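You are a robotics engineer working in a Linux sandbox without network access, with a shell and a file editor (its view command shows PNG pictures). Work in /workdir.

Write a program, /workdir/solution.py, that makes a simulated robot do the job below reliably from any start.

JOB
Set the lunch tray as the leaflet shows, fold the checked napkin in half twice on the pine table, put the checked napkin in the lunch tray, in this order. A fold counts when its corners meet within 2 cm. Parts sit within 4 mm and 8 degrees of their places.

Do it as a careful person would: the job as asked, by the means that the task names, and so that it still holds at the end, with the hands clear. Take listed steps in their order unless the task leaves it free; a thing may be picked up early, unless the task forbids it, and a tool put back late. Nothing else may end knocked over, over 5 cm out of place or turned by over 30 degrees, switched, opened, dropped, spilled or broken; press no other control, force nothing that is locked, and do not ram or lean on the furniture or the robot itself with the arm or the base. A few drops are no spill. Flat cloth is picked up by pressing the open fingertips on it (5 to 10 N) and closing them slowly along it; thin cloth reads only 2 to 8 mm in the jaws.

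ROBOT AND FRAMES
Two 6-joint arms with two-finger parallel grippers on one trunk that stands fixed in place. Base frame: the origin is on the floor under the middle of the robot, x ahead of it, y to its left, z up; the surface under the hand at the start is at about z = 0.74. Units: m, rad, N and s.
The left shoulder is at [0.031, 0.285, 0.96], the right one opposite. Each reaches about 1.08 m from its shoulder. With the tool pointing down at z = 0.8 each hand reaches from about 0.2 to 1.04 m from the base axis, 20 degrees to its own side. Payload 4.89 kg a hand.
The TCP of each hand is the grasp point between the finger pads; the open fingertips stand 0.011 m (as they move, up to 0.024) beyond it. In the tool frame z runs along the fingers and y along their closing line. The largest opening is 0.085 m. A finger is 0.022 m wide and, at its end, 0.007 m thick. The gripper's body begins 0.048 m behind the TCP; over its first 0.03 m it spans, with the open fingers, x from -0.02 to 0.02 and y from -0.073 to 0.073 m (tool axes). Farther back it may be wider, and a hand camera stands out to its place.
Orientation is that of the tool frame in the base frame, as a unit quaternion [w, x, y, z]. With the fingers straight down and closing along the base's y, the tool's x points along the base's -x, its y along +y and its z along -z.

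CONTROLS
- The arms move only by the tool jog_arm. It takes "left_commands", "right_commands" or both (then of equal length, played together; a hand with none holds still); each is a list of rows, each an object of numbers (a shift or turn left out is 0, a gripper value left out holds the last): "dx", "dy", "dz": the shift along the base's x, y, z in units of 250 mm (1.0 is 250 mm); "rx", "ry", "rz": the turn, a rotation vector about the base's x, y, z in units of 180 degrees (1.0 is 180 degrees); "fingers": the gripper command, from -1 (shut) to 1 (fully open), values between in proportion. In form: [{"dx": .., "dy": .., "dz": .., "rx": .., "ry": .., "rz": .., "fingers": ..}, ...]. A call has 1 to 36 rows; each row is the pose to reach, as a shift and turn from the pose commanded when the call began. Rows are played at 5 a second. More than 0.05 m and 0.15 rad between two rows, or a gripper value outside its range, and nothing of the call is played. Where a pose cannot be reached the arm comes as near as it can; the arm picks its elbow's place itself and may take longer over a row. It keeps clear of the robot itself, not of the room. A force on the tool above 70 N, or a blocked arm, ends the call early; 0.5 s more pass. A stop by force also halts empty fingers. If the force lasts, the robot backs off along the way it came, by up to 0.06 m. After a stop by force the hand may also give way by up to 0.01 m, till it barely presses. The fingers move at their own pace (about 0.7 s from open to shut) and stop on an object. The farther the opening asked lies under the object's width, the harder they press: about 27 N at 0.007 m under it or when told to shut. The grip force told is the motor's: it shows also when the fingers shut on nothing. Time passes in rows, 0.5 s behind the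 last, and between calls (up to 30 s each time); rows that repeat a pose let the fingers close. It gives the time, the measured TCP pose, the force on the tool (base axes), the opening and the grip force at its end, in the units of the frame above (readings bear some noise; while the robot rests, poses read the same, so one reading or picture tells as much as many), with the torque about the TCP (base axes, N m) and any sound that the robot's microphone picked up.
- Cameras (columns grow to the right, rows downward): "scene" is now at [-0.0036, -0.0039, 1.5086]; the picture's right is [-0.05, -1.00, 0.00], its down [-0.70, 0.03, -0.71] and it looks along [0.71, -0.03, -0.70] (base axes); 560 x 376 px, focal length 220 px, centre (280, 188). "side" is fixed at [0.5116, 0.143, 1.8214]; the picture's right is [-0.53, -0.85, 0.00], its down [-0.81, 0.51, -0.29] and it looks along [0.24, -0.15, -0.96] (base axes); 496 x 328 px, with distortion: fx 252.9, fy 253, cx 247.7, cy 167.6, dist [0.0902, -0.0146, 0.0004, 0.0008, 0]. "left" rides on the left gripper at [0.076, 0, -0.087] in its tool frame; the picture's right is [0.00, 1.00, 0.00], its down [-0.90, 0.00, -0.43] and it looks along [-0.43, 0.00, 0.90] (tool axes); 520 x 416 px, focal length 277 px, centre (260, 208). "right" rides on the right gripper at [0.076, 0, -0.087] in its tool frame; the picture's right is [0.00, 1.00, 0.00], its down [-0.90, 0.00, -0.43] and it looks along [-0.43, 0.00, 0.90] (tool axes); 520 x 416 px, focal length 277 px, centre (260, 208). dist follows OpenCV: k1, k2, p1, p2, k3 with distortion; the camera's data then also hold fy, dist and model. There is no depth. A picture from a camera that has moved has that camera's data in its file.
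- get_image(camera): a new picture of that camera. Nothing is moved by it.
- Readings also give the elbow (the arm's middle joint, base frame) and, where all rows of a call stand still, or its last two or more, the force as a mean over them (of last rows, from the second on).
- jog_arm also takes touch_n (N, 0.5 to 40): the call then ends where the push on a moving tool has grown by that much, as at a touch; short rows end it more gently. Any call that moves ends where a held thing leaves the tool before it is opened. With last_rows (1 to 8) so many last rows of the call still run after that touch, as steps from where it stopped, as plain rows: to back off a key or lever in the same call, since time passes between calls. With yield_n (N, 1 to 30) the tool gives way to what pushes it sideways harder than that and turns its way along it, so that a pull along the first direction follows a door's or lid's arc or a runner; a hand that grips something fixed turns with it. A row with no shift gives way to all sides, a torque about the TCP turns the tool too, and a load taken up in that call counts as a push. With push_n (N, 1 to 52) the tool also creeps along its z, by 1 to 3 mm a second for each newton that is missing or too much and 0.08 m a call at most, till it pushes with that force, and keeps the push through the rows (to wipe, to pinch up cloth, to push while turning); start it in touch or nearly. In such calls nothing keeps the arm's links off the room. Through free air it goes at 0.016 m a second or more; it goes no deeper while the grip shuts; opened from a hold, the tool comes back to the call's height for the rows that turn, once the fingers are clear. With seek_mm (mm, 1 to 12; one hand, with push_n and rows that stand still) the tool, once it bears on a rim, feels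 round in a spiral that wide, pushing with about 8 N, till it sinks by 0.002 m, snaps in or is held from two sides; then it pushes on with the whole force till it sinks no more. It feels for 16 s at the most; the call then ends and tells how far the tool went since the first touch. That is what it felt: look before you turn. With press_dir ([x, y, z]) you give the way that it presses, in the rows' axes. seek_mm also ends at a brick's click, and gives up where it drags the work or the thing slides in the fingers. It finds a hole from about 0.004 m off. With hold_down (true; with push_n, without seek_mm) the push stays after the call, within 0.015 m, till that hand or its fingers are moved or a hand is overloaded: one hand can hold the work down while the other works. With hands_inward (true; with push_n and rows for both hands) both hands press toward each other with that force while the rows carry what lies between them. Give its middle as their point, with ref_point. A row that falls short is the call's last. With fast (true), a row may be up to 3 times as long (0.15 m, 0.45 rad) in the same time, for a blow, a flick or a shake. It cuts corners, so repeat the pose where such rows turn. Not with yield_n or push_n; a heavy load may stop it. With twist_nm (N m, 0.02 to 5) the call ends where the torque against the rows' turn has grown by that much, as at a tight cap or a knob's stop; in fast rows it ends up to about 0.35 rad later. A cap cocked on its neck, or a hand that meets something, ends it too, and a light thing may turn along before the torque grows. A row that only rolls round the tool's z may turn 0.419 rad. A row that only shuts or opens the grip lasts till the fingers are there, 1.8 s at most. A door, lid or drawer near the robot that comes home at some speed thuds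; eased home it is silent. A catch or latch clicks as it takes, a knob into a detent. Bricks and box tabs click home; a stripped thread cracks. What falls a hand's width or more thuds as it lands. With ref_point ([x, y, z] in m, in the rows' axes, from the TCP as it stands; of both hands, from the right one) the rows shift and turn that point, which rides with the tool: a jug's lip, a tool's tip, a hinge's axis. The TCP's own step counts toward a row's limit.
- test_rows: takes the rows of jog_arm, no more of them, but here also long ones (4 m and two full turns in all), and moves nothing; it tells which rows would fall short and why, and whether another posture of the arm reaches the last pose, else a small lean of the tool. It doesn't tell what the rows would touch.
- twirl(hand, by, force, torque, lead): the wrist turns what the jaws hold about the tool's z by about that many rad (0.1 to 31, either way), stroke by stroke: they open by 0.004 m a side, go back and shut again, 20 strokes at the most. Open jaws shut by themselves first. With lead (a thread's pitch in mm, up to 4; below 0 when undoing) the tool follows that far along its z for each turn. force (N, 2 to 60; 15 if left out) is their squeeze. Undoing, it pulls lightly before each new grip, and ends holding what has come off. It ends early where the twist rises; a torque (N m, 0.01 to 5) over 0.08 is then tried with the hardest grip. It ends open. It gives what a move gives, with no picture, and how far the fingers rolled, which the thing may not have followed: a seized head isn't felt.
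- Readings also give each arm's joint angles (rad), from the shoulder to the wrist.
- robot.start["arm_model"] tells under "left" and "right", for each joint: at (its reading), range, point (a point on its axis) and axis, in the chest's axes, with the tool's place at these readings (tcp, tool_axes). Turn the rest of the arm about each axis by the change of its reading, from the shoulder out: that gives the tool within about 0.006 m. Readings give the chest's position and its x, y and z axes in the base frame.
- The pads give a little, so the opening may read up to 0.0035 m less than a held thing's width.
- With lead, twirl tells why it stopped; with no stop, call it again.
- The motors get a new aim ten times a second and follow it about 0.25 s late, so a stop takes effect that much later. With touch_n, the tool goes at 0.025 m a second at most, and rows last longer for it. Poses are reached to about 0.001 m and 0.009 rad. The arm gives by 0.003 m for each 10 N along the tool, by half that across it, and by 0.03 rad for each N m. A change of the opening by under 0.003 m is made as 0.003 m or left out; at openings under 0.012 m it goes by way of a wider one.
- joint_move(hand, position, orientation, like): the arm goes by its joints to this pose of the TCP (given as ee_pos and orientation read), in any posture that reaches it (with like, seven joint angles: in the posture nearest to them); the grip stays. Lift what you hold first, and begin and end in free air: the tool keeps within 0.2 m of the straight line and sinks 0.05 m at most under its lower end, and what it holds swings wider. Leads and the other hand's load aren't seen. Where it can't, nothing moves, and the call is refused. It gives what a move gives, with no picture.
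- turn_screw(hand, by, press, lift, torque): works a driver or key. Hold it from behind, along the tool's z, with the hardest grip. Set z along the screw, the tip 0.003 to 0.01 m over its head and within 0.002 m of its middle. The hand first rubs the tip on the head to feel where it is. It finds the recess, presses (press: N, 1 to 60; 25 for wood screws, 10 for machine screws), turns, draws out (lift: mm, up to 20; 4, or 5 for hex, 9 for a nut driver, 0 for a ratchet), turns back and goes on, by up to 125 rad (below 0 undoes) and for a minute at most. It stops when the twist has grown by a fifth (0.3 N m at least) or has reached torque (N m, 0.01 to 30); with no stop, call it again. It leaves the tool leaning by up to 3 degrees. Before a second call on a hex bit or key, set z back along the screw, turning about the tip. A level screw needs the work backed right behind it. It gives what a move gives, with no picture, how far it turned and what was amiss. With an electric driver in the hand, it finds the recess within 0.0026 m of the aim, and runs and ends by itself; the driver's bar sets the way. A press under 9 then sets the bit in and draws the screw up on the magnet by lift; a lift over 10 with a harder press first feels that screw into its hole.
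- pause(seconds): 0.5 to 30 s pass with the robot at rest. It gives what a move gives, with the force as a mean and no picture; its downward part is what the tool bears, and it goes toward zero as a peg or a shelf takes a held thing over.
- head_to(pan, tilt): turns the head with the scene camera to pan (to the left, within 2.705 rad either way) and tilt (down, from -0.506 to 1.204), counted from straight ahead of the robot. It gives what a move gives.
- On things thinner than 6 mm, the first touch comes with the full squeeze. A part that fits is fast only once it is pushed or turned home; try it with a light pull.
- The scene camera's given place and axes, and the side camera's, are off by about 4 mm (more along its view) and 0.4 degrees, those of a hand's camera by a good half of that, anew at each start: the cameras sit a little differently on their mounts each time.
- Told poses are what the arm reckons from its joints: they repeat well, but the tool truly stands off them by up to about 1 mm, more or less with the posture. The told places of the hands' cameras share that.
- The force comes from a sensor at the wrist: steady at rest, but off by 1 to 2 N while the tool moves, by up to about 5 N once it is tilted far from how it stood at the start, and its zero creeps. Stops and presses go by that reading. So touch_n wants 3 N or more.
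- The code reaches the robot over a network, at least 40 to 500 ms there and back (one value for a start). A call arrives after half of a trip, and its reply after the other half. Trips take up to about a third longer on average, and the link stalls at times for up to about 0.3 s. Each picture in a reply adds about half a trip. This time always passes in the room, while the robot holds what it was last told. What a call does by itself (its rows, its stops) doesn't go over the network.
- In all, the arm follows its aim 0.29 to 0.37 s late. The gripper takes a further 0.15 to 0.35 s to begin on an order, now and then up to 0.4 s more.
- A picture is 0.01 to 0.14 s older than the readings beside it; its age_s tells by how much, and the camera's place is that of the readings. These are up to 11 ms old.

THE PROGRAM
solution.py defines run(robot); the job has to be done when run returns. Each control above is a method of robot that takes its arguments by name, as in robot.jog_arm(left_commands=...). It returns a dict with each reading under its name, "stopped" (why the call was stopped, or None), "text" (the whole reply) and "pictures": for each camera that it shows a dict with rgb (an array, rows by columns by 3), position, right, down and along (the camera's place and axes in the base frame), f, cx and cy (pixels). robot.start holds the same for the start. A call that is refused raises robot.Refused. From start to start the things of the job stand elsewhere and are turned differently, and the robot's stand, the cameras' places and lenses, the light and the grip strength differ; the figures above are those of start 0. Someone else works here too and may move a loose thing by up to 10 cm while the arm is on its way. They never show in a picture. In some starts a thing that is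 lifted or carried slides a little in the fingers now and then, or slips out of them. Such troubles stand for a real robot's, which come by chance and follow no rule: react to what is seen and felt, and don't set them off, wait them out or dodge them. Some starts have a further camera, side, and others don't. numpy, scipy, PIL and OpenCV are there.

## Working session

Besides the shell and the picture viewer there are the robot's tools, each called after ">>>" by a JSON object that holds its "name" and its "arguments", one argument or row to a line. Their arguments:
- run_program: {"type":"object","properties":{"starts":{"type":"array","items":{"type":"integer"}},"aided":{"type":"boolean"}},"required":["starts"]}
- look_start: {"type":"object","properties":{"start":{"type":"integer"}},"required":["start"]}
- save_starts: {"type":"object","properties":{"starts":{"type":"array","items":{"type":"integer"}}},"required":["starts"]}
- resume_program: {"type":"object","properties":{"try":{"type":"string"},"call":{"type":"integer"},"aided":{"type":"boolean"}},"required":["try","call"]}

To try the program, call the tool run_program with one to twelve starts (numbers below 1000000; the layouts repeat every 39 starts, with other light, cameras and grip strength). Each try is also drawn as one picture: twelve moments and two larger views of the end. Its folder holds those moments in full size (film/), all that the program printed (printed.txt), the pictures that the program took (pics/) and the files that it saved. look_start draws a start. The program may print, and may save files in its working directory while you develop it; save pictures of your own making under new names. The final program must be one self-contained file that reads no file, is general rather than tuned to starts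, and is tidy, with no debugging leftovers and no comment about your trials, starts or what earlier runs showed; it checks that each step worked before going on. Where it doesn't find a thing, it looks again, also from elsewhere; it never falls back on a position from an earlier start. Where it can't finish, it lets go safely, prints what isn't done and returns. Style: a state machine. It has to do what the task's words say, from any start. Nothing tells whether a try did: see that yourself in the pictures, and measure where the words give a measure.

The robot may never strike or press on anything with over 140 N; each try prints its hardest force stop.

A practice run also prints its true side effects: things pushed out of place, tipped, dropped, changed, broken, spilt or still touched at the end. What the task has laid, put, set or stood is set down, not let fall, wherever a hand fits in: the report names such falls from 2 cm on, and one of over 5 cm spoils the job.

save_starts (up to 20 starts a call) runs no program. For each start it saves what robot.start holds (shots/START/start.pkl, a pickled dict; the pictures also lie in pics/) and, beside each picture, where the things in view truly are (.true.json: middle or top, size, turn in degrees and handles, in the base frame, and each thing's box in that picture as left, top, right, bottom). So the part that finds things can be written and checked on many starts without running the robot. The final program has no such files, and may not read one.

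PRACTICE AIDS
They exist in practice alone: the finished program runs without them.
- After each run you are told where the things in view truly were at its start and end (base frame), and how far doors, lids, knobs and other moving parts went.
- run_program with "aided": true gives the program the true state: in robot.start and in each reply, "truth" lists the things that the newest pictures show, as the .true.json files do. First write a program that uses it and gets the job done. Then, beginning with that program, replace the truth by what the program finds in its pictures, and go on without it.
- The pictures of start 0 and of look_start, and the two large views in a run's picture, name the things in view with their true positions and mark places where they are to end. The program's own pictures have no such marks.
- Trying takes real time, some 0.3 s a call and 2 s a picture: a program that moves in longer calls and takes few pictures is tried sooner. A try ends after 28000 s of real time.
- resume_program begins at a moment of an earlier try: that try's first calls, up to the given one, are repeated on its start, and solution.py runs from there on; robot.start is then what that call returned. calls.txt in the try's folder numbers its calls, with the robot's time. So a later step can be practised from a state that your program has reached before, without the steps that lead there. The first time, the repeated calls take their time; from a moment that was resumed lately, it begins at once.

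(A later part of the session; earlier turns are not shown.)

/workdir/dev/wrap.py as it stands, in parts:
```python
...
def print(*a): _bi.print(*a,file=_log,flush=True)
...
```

>>> {"name": "run_program", "arguments": {
  "starts": [3019,3020,3021,3022,3023,3024,3025,3026,3027,3028,3029,3030]
}}

```text
start 3019: the program ran to its end; ended at 439 s after 175 calls; force stops 0; side effects: none; picture: runs/069_start3019/film.png
truly, at the start (base frame, m): olive jar middle [0.69, -0.35, 0.766], turned 99.0 degrees; tiramisu jar middle [0.698, -0.135, 0.771], turned -131.0 degrees; small glass middle [0.937, -0.472, 0.777], turned -118.0 degrees; lemonade bottle middle [0.952, -0.383, 0.809], turned -106.0 degrees; salt cellar middle [0.674, -0.265, 0.768], turned -32.0 degrees; pepper pot middle [0.771, -0.473, 0.768], turned -137.0 degrees; checked napkin middle [0.868, 0.174, 0.74], its own corners [[0.702, 0.342, 0.741], [0.701, 0.019, 0.741], [1.024, 0.012, 0.741], [1.025, 0.336, 0.741]], 100% lying open; pine table top [0.992, 0.03, 0.74], turned -90.0 degrees; lunch tray top [0.863, -0.173, 0.746], turned -90.0 degrees; lunch tray middle [0.894, -0.195, 0.754], turned -90.0 degrees
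truly, at the end (base frame, m): olive jar middle [0.998, -0.102, 0.772], turned 100.0 degrees; tiramisu jar middle [0.998, -0.163, 0.777], turned -90.0 degrees; small glass middle [0.999, -0.226, 0.783], turned -73.0 degrees; lemonade bottle middle [0.998, -0.288, 0.815], turned -99.0 degrees; salt cellar middle [0.9, -0.298, 0.774], turned -33.0 degrees; pepper pot middle [0.819, -0.299, 0.774], turned -122.0 degrees; checked napkin middle [0.861, -0.171, 0.749], its own corners [[0.784, -0.256, 0.748], [0.783, -0.251, 0.748], [0.785, -0.25, 0.749], [0.793, -0.248, 0.747]], 27% lying open; pine table top [0.992, 0.03, 0.74], turned -90.0 degrees; lunch tray top [0.863, -0.173, 0.746], turned -90.0 degrees; lunch tray middle [0.894, -0.195, 0.754], turned -90.0 degrees; leaflet middle [1.176, -0.031, 0.873], turned -89.0 degrees

start 3020: the program ran to its end; ended at 422 s after 159 calls; force stops 0; side effects: none; picture: runs/069_start3020/film.png
truly, at the start (base frame, m): olive jar middle [0.569, -0.483, 0.766], turned -28.0 degrees; tiramisu jar middle [0.547, -0.122, 0.771], turned -64.0 degrees; small glass middle [0.558, -0.406, 0.777], turned -90.0 degrees; lemonade bottle middle [0.823, -0.479, 0.809], turned 50.0 degrees; salt cellar middle [0.523, -0.271, 0.768], turned -81.0 degrees; pepper pot middle [0.655, -0.425, 0.768], turned 121.0 degrees; checked napkin middle [0.742, 0.099, 0.74], its own corners [[0.543, 0.225, 0.741], [0.615, -0.09, 0.741], [0.931, -0.024, 0.741], [0.858, 0.291, 0.741]], 100% lying open; pine table top [0.842, -0.02, 0.74], turned -90.0 degrees; lunch tray top [0.713, -0.223, 0.746], turned -90.0 degrees; lunch tray middle [0.744, -0.245, 0.754], turned -90.0 degrees
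truly, at the end (base frame, m): olive jar middle [0.849, -0.152, 0.772], turned -63.0 degrees; tiramisu jar middle [0.849, -0.211, 0.777], turned -29.0 degrees; small glass middle [0.849, -0.276, 0.783], turned -28.0 degrees; lemonade bottle middle [0.848, -0.337, 0.815], turned 61.0 degrees; salt cellar middle [0.75, -0.348, 0.774], turned -92.0 degrees; pepper pot middle [0.669, -0.35, 0.774], turned 127.0 degrees; checked napkin middle [0.708, -0.222, 0.749], its own corners [[0.624, -0.304, 0.748], [0.634, -0.304, 0.748], [0.638, -0.302, 0.749], [0.637, -0.296, 0.747]], 27% lying open; pine table top [0.842, -0.02, 0.74], turned -90.0 degrees; lunch tray top [0.713, -0.223, 0.746], turned -90.0 degrees; lunch tray middle [0.744, -0.245, 0.754], turned -90.0 degrees; leaflet middle [1.039, -0.118, 0.873], turned -103.0 degrees

start 3021: the program ran to its end; ended at 420 s after 160 calls; force stops 0; side effects: none; picture: runs/069_start3021/film.png
truly, at the start (base frame, m): olive jar middle [0.589, -0.348, 0.766], turned 166.0 degrees; tiramisu jar middle [0.544, -0.04, 0.771], turned 24.0 degrees; small glass middle [0.588, -0.421, 0.777], turned -95.0 degrees; lemonade bottle middle [0.789, -0.385, 0.809], turned 47.0 degrees; salt cellar middle [0.706, -0.325, 0.768], turned 158.0 degrees; pepper pot middle [0.531, -0.266, 0.768], turned -74.0 degrees; checked napkin middle [0.695, 0.271, 0.74], its own corners [[0.544, 0.453, 0.741], [0.517, 0.131, 0.741], [0.838, 0.097, 0.741], [0.865, 0.419, 0.741]], 100% lying open; pine table top [0.842, 0.08, 0.74], turned -90.0 degrees; lunch tray top [0.713, -0.123, 0.746], turned -90.0 degrees; lunch tray middle [0.744, -0.145, 0.754], turned -90.0 degrees
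truly, at the end (base frame, m): olive jar middle [0.849, -0.052, 0.772], turned 116.0 degrees; tiramisu jar middle [0.849, -0.113, 0.777], turned 52.0 degrees; small glass middle [0.849, -0.175, 0.783], turned -35.0 degrees; lemonade bottle middle [0.848, -0.237, 0.815], turned 58.0 degrees; salt cellar middle [0.75, -0.25, 0.774], turned 165.0 degrees; pepper pot middle [0.67, -0.25, 0.774], turned -77.0 degrees; checked napkin middle [0.709, -0.122, 0.749], its own corners [[0.627, -0.206, 0.748], [0.636, -0.204, 0.749], [0.638, -0.202, 0.75], [0.637, -0.198, 0.747]], 27% lying open; pine table top [0.842, 0.08, 0.74], turned -90.0 degrees; lunch tray top [0.713, -0.123, 0.746], turned -90.0 degrees; lunch tray middle [0.744, -0.145, 0.754], turned -90.0 degrees

start 3022: the program ran to its end; ended at 441 s after 187 calls; force stops 0; side effects: none; picture: runs/069_start3022/film.png
truly, at the start (base frame, m): olive jar middle [0.649, -0.255, 0.766], turned 39.0 degrees; tiramisu jar middle [0.643, -0.132, 0.771], turned -28.0 degrees; small glass middle [0.772, -0.328, 0.777], turned 178.0 degrees; lemonade bottle middle [0.874, -0.413, 0.809], turned -91.0 degrees; salt cellar middle [0.753, -0.405, 0.768], turned -141.0 degrees; pepper pot middle [0.666, -0.332, 0.768], turned -118.0 degrees; checked napkin middle [0.844, 0.236, 0.74], its own corners [[0.653, 0.374, 0.741], [0.705, 0.055, 0.741], [1.025, 0.102, 0.741], [0.972, 0.421, 0.741]], 100% lying open; pine table top [0.942, 0.08, 0.74], turned -90.0 degrees; lunch tray top [0.813, -0.123, 0.746], turned -90.0 degrees
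truly, at the end (base frame, m): olive jar middle [0.949, -0.052, 0.772], turned 0.0 degrees; tiramisu jar middle [0.949, -0.113, 0.777], turned 16.0 degrees; small glass middle [0.949, -0.176, 0.783], turned -140.0 degrees; lemonade bottle middle [0.948, -0.238, 0.815], turned -79.0 degrees; salt cellar middle [0.85, -0.248, 0.774], turned -128.0 degrees; pepper pot middle [0.769, -0.25, 0.774], turned -107.0 degrees; checked napkin middle [0.811, -0.122, 0.749], its own corners [[0.731, -0.206, 0.747], [0.734, -0.203, 0.748], [0.737, -0.201, 0.75], [0.739, -0.197, 0.747]], 27% lying open; pine table top [0.942, 0.08, 0.74], turned -90.0 degrees; lunch tray top [0.813, -0.123, 0.746], turned -90.0 degrees; lunch tray middle [0.844, -0.145, 0.754], turned -90.0 degrees
The tiramisu jar is not in the hand; looking for it.
The small glass is not in the hand; looking for it.

start 3023: the program ran to its end; ended at 443 s after 172 calls; force stops 0; side effects: none; picture: runs/069_start3023/film.png
truly, at the start (base frame, m): olive jar middle [0.904, -0.374, 0.766], turned 111.0 degrees; tiramisu jar middle [0.664, 0.059, 0.771], turned -63.0 degrees; small glass middle [0.686, -0.266, 0.777], turned 138.0 degrees; lemonade bottle middle [0.858, -0.453, 0.809], turned -159.0 degrees; salt cellar middle [0.703, -0.353, 0.768], turned 30.0 degrees; pepper pot middle [0.7, -0.163, 0.768], turned 128.0 degrees; checked napkin middle [0.837, 0.173, 0.74], its own corners [[0.661, 0.327, 0.741], [0.684, 0.008, 0.741], [1.003, 0.022, 0.741], [0.983, 0.344, 0.741]], 100% lying open; pine table top [0.992, 0.08, 0.74], turned -90.0 degrees; lunch tray top [0.863, -0.123, 0.746], turned -90.0 degrees
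truly, at the end (base frame, m): olive jar middle [0.999, -0.052, 0.772], turned 114.0 degrees; tiramisu jar middle [0.999, -0.112, 0.777], turned -46.0 degrees; small glass middle [1.0, -0.176, 0.783], turned -171.0 degrees; lemonade bottle middle [0.998, -0.239, 0.815], turned -144.0 degrees; salt cellar middle [0.901, -0.248, 0.774], turned 40.0 degrees; pepper pot middle [0.82, -0.25, 0.774], turned 121.0 degrees; checked napkin middle [0.856, -0.123, 0.749], its own corners [[0.777, -0.206, 0.747], [0.777, -0.203, 0.748], [0.78, -0.201, 0.75], [0.788, -0.197, 0.747]], 26% lying open; pine table top [0.992, 0.08, 0.74], turned -90.0 degrees; lunch tray top [0.863, -0.123, 0.746], turned -90.0 degrees; lunch tray middle [0.894, -0.145, 0.754], turned -90.0 degrees; leaflet middle [1.166, 0.014, 0.873], turned -87.0 degrees

start 3024: the program ran to its end; ended at 474 s after 186 calls; force stops 0; side effects: none; picture: runs/069_start3024/film.png
truly, at the start (base frame, m): olive jar middle [0.649, -0.087, 0.766], turned -108.0 degrees; tiramisu jar middle [0.636, 0.004, 0.771], turned -74.0 degrees; small glass middle [0.753, -0.412, 0.777], turned 0.0 degrees; lemonade bottle middle [0.87, -0.406, 0.809], turned 129.0 degrees; salt cellar middle [0.654, -0.192, 0.768], turned -114.0 degrees; pepper pot middle [0.884, -0.285, 0.768], turned -153.0 degrees; checked napkin middle [0.791, 0.272, 0.74], its own corners [[0.611, 0.424, 0.741], [0.639, 0.103, 0.741], [0.961, 0.125, 0.741], [0.932, 0.447, 0.741]], 100% lying open; pine table top [0.942, 0.13, 0.74], turned -90.0 degrees; lunch tray top [0.813, -0.073, 0.746], turned -90.0 degrees; lunch tray middle [0.844, -0.095, 0.754], turned -90.0 degrees
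truly, at the end (base frame, m): olive jar middle [0.95, -0.002, 0.772], turned -108.0 degrees; tiramisu jar middle [0.949, -0.062, 0.777], turned -44.0 degrees; small glass middle [0.948, -0.126, 0.783], turned 67.0 degrees; lemonade bottle middle [0.949, -0.189, 0.815], turned 144.0 degrees; salt cellar middle [0.851, -0.199, 0.774], turned -115.0 degrees; pepper pot middle [0.77, -0.2, 0.774], turned -146.0 degrees; checked napkin middle [0.809, -0.074, 0.749], its own corners [[0.729, -0.156, 0.748], [0.728, -0.153, 0.748], [0.732, -0.152, 0.75], [0.736, -0.146, 0.747]], 27% lying open; pine table top [0.942, 0.13, 0.74], turned -90.0 degrees; lunch tray top [0.813, -0.073, 0.746], turned -90.0 degrees; lunch tray middle [0.844, -0.095, 0.754], turned -90.0 degrees

start 3025: the program ran to its end; ended at 432 s after 170 calls; force stops 0; side effects: none; picture: runs/069_start3025/film.png
truly, at the start (base frame, m): olive jar middle [0.638, -0.05, 0.766], turned -78.0 degrees; tiramisu jar middle [0.63, 0.061, 0.771], turned 172.0 degrees; small glass middle [0.65, -0.145, 0.777], turned 53.0 degrees; lemonade bottle middle [0.931, -0.239, 0.809], turned -145.0 degrees; salt cellar middle [0.811, -0.304, 0.768], turned -176.0 degrees; pepper pot middle [0.699, -0.258, 0.768], turned 54.0 degrees; checked napkin middle [0.833, 0.36, 0.74], its own corners [[0.644, 0.502, 0.741], [0.691, 0.182, 0.741], [1.012, 0.224, 0.741], [0.964, 0.543, 0.741]], 100% lying open; pine table top [0.942, 0.18, 0.74], turned -90.0 degrees; lunch tray top [0.813, -0.023, 0.746], turned -90.0 degrees; lunch tray middle [0.844, -0.045, 0.754], turned -90.0 degrees
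truly, at the end (base frame, m): olive jar middle [0.949, 0.048, 0.772], turned -119.0 degrees; tiramisu jar middle [0.949, -0.012, 0.777], turned -166.0 degrees; small glass middle [0.949, -0.076, 0.783], turned 94.0 degrees; lemonade bottle middle [0.949, -0.138, 0.815], turned -139.0 degrees; salt cellar middle [0.85, -0.149, 0.774], turned -165.0 degrees; pepper pot middle [0.769, -0.149, 0.774], turned 63.0 degrees; checked napkin middle [0.809, -0.024, 0.749], its own corners [[0.728, -0.105, 0.748], [0.73, -0.101, 0.749], [0.733, -0.102, 0.75], [0.736, -0.098, 0.747]], 27% lying open; pine table top [0.942, 0.18, 0.74], turned -90.0 degrees; lunch tray top [0.813, -0.023, 0.746], turned -90.0 degrees; lunch tray middle [0.844, -0.045, 0.754], turned -90.0 degrees

start 3026: the program ran to its end; ended at 363 s after 160 calls; force stops 0; side effects: none; picture: runs/069_start3026/film.png
truly, at the start (base frame, m): olive jar middle [0.603, -0.427, 0.766], turned -148.0 degrees; tiramisu jar middle [0.547, -0.053, 0.771], turned 22.0 degrees; small glass middle [0.655, -0.333, 0.777], turned -47.0 degrees; lemonade bottle middle [0.728, -0.435, 0.809], turned -79.0 degrees; salt cellar middle [0.855, -0.348, 0.768], turned -61.0 degrees; pepper pot middle [0.561, -0.247, 0.768], turned 19.0 degrees; checked napkin middle [0.699, 0.261, 0.74], its own corners [[0.514, 0.406, 0.741], [0.554, 0.086, 0.741], [0.875, 0.12, 0.741], [0.835, 0.44, 0.741]], 100% lying open; pine table top [0.842, 0.08, 0.74], turned -90.0 degrees; lunch tray top [0.713, -0.123, 0.746], turned -90.0 degrees; lunch tray middle [0.744, -0.145, 0.754], turned -90.0 degrees
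truly, at the end (base frame, m): olive jar middle [0.848, -0.051, 0.772], turned -121.0 degrees; tiramisu jar middle [0.849, -0.112, 0.777], turned 51.0 degrees; small glass middle [0.848, -0.177, 0.783], turned 17.0 degrees; lemonade bottle middle [0.849, -0.237, 0.815], turned -63.0 degrees; salt cellar middle [0.75, -0.248, 0.774], turned -54.0 degrees; pepper pot middle [0.669, -0.248, 0.774], turned 13.0 degrees; checked napkin middle [0.709, -0.122, 0.749], its own corners [[0.628, -0.206, 0.748], [0.636, -0.204, 0.749], [0.639, -0.203, 0.75], [0.636, -0.197, 0.747]], 27% lying open; pine table top [0.842, 0.08, 0.74], turned -90.0 degrees; lunch tray top [0.713, -0.123, 0.746], turned -90.0 degrees; lunch tray middle [0.744, -0.145, 0.754], turned -90.0 degrees

start 3027: the program ran to its end; ended at 453 s after 191 calls; force stops 0; side effects: none; picture: runs/069_start3027/film.png
truly, at the start (base frame, m): olive jar middle [0.54, -0.182, 0.766], turned 23.0 degrees; tiramisu jar middle [0.544, -0.001, 0.771], turned -44.0 degrees; small glass middle [0.655, -0.274, 0.777], turned -80.0 degrees; lemonade bottle middle [0.764, -0.302, 0.809], turned -69.0 degrees; salt cellar middle [0.544, -0.076, 0.768], turned 98.0 degrees; pepper pot middle [0.544, -0.273, 0.768], turned 139.0 degrees; checked napkin middle [0.724, 0.273, 0.74], its own corners [[0.548, 0.429, 0.741], [0.569, 0.107, 0.741], [0.891, 0.122, 0.741], [0.87, 0.444, 0.741]], 100% lying open; pine table top [0.842, 0.13, 0.74], turned -90.0 degrees; lunch tray top [0.713, -0.073, 0.746], turned -90.0 degrees; lunch tray middle [0.744, -0.095, 0.754], turned -90.0 degrees
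truly, at the end (base frame, m): olive jar middle [0.848, -0.001, 0.772], turned -14.0 degrees; tiramisu jar middle [0.849, -0.062, 0.777], turned -33.0 degrees; small glass middle [0.849, -0.126, 0.783], turned -30.0 degrees; lemonade bottle middle [0.847, -0.188, 0.815], turned -58.0 degrees; salt cellar middle [0.748, -0.197, 0.774], turned 79.0 degrees; pepper pot middle [0.67, -0.2, 0.774], turned 141.0 degrees; checked napkin middle [0.707, -0.073, 0.749], its own corners [[0.624, -0.155, 0.748], [0.634, -0.153, 0.748], [0.636, -0.152, 0.75], [0.634, -0.149, 0.747]], 27% lying open; pine table top [0.842, 0.13, 0.74], turned -90.0 degrees; lunch tray top [0.713, -0.073, 0.746], turned -90.0 degrees; lunch tray middle [0.744, -0.095, 0.754], turned -90.0 degrees
The olive jar is not in the hand; looking for it.
The lemonade bottle is not in the hand; looking for it.

start 3028: the program ran to its end; ended at 425 s after 171 calls; force stops 0; side effects: none; picture: runs/069_start3028/film.png
truly, at the start (base frame, m): olive jar middle [0.599, -0.348, 0.766], turned -88.0 degrees; tiramisu jar middle [0.508, -0.046, 0.771], turned -168.0 degrees; small glass middle [0.555, -0.198, 0.777], turned 147.0 degrees; lemonade bottle middle [0.79, -0.288, 0.809], turned -147.0 degrees; salt cellar middle [0.784, -0.381, 0.768], turned -44.0 degrees; pepper pot middle [0.556, 0.031, 0.768], turned -38.0 degrees; checked napkin middle [0.701, 0.268, 0.74], its own corners [[0.56, 0.458, 0.741], [0.515, 0.138, 0.741], [0.834, 0.087, 0.741], [0.879, 0.407, 0.741]], 100% lying open; pine table top [0.842, 0.13, 0.74], turned -90.0 degrees; lunch tray top [0.713, -0.073, 0.746], turned -90.0 degrees; lunch tray middle [0.744, -0.095, 0.754], turned -90.0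 degrees
truly, at the end (base frame, m): olive jar middle [0.849, -0.001, 0.772], turned -67.0 degrees; tiramisu jar middle [0.848, -0.062, 0.777], turned -142.0 degrees; small glass middle [0.848, -0.125, 0.783], turned -176.0 degrees; lemonade bottle middle [0.848, -0.187, 0.815], turned -140.0 degrees; salt cellar middle [0.75, -0.198, 0.774], turned -16.0 degrees; pepper pot middle [0.669, -0.199, 0.774], turned -69.0 degrees; checked napkin middle [0.71, -0.073, 0.749], its own corners [[0.628, -0.156, 0.748], [0.634, -0.155, 0.749], [0.639, -0.154, 0.75], [0.637, -0.146, 0.747]], 27% lying open; pine table top [0.842, 0.13, 0.74], turned -90.0 degrees; lunch tray top [0.713, -0.073, 0.746], turned -90.0 degrees; lunch tray middle [0.744, -0.095, 0.754], turned -90.0 degrees
The pepper pot is not in the hand; looking for it.

start 3029: the program ran to its end; ended at 391 s after 163 calls; force stops 0; side effects: none; picture: runs/069_start3029/film.png
truly, at the start (base frame, m): olive jar middle [0.638, -0.202, 0.766], turned 24.0 degrees; tiramisu jar middle [0.688, -0.379, 0.771], turned 71.0 degrees; small glass middle [0.737, -0.522, 0.777], turned 144.0 degrees; lemonade bottle middle [0.991, -0.396, 0.809], turned 11.0 degrees; salt cellar middle [0.668, -0.488, 0.768], turned -6.0 degrees; pepper pot middle [0.865, -0.37, 0.768], turned 49.0 degrees; checked napkin middle [0.815, 0.164, 0.74], its own corners [[0.669, 0.35, 0.741], [0.633, 0.029, 0.741], [0.953, -0.014, 0.741], [0.989, 0.307, 0.741]], 100% lying open; pine table top [0.942, 0.03, 0.74], turned -90.0 degrees; lunch tray top [0.813, -0.173, 0.746], turned -90.0 degrees
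truly, at the end (base frame, m): olive jar middle [0.949, -0.101, 0.772], turned 13.0 degrees; tiramisu jar middle [0.948, -0.163, 0.777], turned 135.0 degrees; small glass middle [0.949, -0.225, 0.783], turned -140.0 degrees; lemonade bottle middle [0.947, -0.287, 0.815], turned 18.0 degrees; salt cellar middle [0.85, -0.299, 0.774], turned 14.0 degrees; pepper pot middle [0.769, -0.299, 0.774], turned 26.0 degrees; checked napkin middle [0.812, -0.172, 0.749], its own corners [[0.731, -0.255, 0.748], [0.736, -0.253, 0.749], [0.738, -0.252, 0.75], [0.738, -0.246, 0.747]], 26% lying open; pine table top [0.942, 0.03, 0.74], turned -90.0 degrees; lunch tray top [0.813, -0.173, 0.746], turned -90.0 degrees; lunch tray middle [0.844, -0.195, 0.754], turned -90.0 degrees

start 3030: the program ran to its end; ended at 437 s after 184 calls; force stops 0; side effects: none; picture: runs/069_start3030/film.png
truly, at the start (base frame, m): olive jar middle [0.713, -0.115, 0.766], turned -164.0 degrees; tiramisu jar middle [0.698, -0.016, 0.771], turned 145.0 degrees; small glass middle [0.697, -0.24, 0.777], turned 32.0 degrees; lemonade bottle middle [0.846, -0.501, 0.809], turned -114.0 degrees; salt cellar middle [0.976, -0.331, 0.768], turned 97.0 degrees; pepper pot middle [0.869, -0.357, 0.768], turned 64.0 degrees; checked napkin middle [0.846, 0.233, 0.74], its own corners [[0.68, 0.401, 0.741], [0.68, 0.078, 0.741], [1.002, 0.072, 0.741], [1.002, 0.395, 0.741]], 100% lying open; pine table top [0.992, 0.08, 0.74], turned -90.0 degrees; lunch tray top [0.863, -0.123, 0.746], turned -90.0 degrees; lunch tray middle [0.894, -0.145, 0.754], turned -90.0 degrees
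truly, at the end (base frame, m): olive jar middle [0.999, -0.05, 0.772], turned -163.0 degrees; tiramisu jar middle [0.999, -0.113, 0.777], turned 168.0 degrees; small glass middle [1.0, -0.176, 0.783], turned 81.0 degrees; lemonade bottle middle [0.998, -0.237, 0.815], turned -95.0 degrees; salt cellar middle [0.9, -0.25, 0.774], turned 46.0 degrees; pepper pot middle [0.82, -0.25, 0.774], turned 72.0 degrees; checked napkin middle [0.855, -0.123, 0.749], its own corners [[0.774, -0.204, 0.747], [0.777, -0.204, 0.748], [0.78, -0.203, 0.749], [0.785, -0.198, 0.747]], 27% lying open; pine table top [0.992, 0.08, 0.74], turned -90.0 degrees; lunch tray top [0.863, -0.123, 0.746], turned -90.0 degrees; lunch tray middle [0.894, -0.145, 0.754], turned -90.0 degrees
```

```bash
cd /workdir && cmp solution.py tmp/final_069.py && echo same && ls runs/069_start3019 runs/069_start3019/film && for d in runs/069_*; do echo "== $d: $(cat $d/printed.txt | tr '\n' ' ')"; done; tail -5 runs/069_start3019/calls.txt; cat dev/t_force.py
```

```text
same
runs/069_start3019:
calls.txt
film
film.png
pics
printed.txt
solution.py

runs/069_start3019/film:
00_0s.png
01_19s.png
02_53s.png
03_73s.png
04_100s.png
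05_126s.png
06_162s.png
07_194s.png
08_252s.png
09_303s.png
10_386s.png
11_439s.png
== runs/069_start3019: 
== runs/069_start3020: 
== runs/069_start3021: 
== runs/069_start3022: The tiramisu jar is not in the hand; looking for it. The small glass is not in the hand; looking for it. 
== runs/069_start3023: 
== runs/069_start3024: 
== runs/069_start3025: 
== runs/069_start3026: 
== runs/069_start3027: The olive jar is not in the hand; looking for it. The lemonade bottle is not in the hand; looking for it. 
== runs/069_start3028: The pepper pot is not in the hand; looking for it. 
== runs/069_start3029: 
== runs/069_start3030: 
171 433.4 s get_image
172 435.3 s jog_arm
173 435.6 s get_image
174 438.4 s jog_arm
175 438.6 s get_image
import re,glob,sys,numpy as np
for d in sorted(sum((glob.glob('runs/%s_*'%r) for r in sys.argv[1:]),[])):
    try: L=open(d+'/log.txt').read().split('\n')
    except: continue
    st=''
    for l in L:
        if l.startswith('STATE'): st=l[6:]
        F=[np.linalg.norm(eval(x)) for x in re.findall(r'F(\[[^]]*\])',l)]
        if F and max(F)>16: print(d[5:],st,l[:150])
```

View /workdir/runs/069_start3027/film.png

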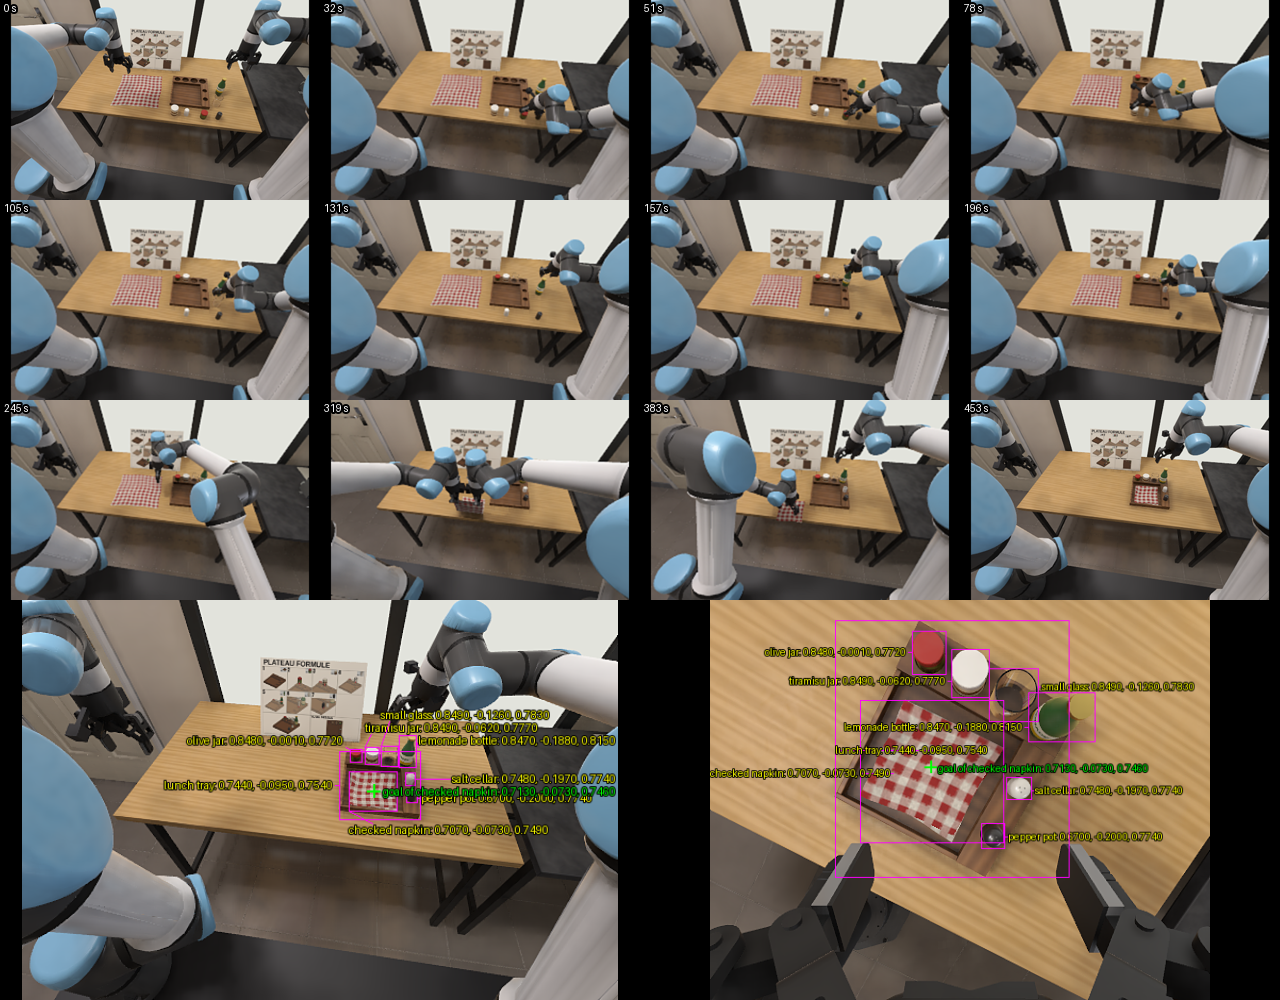

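```bash
cd /workdir && cat > dev/judge.py <<'E'
import numpy as np, itertools, sys
OFF=np.array([(0.1041,0.0942),(0.1041,0.0332),(0.1041,-0.0308),(0.1041,-0.0928),(0.005,-0.1038),(-0.075,-0.1038)])
def judge(text):
    for line in text.strip().split('\n'):
        v=line.split(); s=v[0]; v=np.array(v[1:],float)/1000
        tray=v[:2]; parts=v[2:14].reshape(6,2); c=v[14:].reshape(4,2)
        e=np.linalg.norm(parts-tray-OFF,axis=1)*1000
        d=max(np.linalg.norm(a-b) for a,b in itertools.combinations(c,2))*1000
        print(s,'worst part %.1f mm'%e.max(),'corner spread %.1f mm'%d,'OK' if e.max()<4 and d<20 else 'FAIL')
judge(sys.stdin.read())
E
python3 dev/judge.py <<'E'
3019 894 -195 998 -102 998 -163 999 -226 998 -288 900 -298 819 -299 784 -256 783 -251 785 -250 793 -248
3020 744 -245 849 -152 849 -211 849 -276 848 -337 750 -348 669 -350 624 -304 634 -304 638 -302 637 -296
3021 744 -145 849 -52 849 -113 849 -175 848 -237 750 -250 670 -250 627 -206 636 -204 638 -202 637 -198
3022 844 -145 949 -52 949 -113 949 -176 948 -238 850 -248 769 -250 731 -206 734 -203 737 -201 739 -197
3023 894 -145 999 -52 999 -112 1000 -176 998 -239 901 -248 820 -250 777 -206 777 -203 780 -201 788 -197
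3024 844 -95 950 -2 949 -62 948 -126 949 -189 851 -199 770 -200 729 -156 728 -153 732 -152 736 -146
3025 844 -45 949 48 949 -12 949 -76 949 -138 850 -149 769 -149 728 -105 730 -101 733 -102 736 -98
3026 744 -145 848 -51 849 -112 848 -177 849 -237 750 -248 669 -248 628 -206 636 -204 639 -203 636 -197
3027 744 -95 848 -1 849 -62 849 -126 847 -188 748 -197 670 -200 624 -155 634 -153 636 -152 634 -149
3028 744 -95 849 -1 848 -62 848 -125 848 -187 750 -198 669 -199 628 -156 634 -155 639 -154 637 -146
3029 844 -195 949 -101 948 -163 949 -225 947 -287 850 -299 769 -299 731 -255 736 -253 738 -252 738 -246
3030 894 -145 999 -50 999 -113 1000 -176 998 -237 900 -250 820 -250 774 -204 777 -204 780 -203 785 -198
E
```

```text
3019 worst part 1.3 mm corner spread 12.0 mm OK
3020 worst part 1.5 mm corner spread 15.3 mm OK
3021 worst part 1.6 mm corner spread 12.8 mm OK
3022 worst part 1.5 mm corner spread 12.0 mm OK
3023 worst part 2.2 mm corner spread 14.2 mm OK
3024 worst part 2.2 mm corner spread 12.2 mm OK
3025 worst part 1.5 mm corner spread 10.6 mm OK
3026 worst part 1.3 mm corner spread 12.0 mm OK
3027 worst part 2.1 mm corner spread 12.4 mm OK
3028 worst part 1.3 mm corner spread 13.5 mm OK
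3029 worst part 1.4 mm corner spread 11.4 mm OK
3030 worst part 1.9 mm corner spread 12.5 mm OK
```

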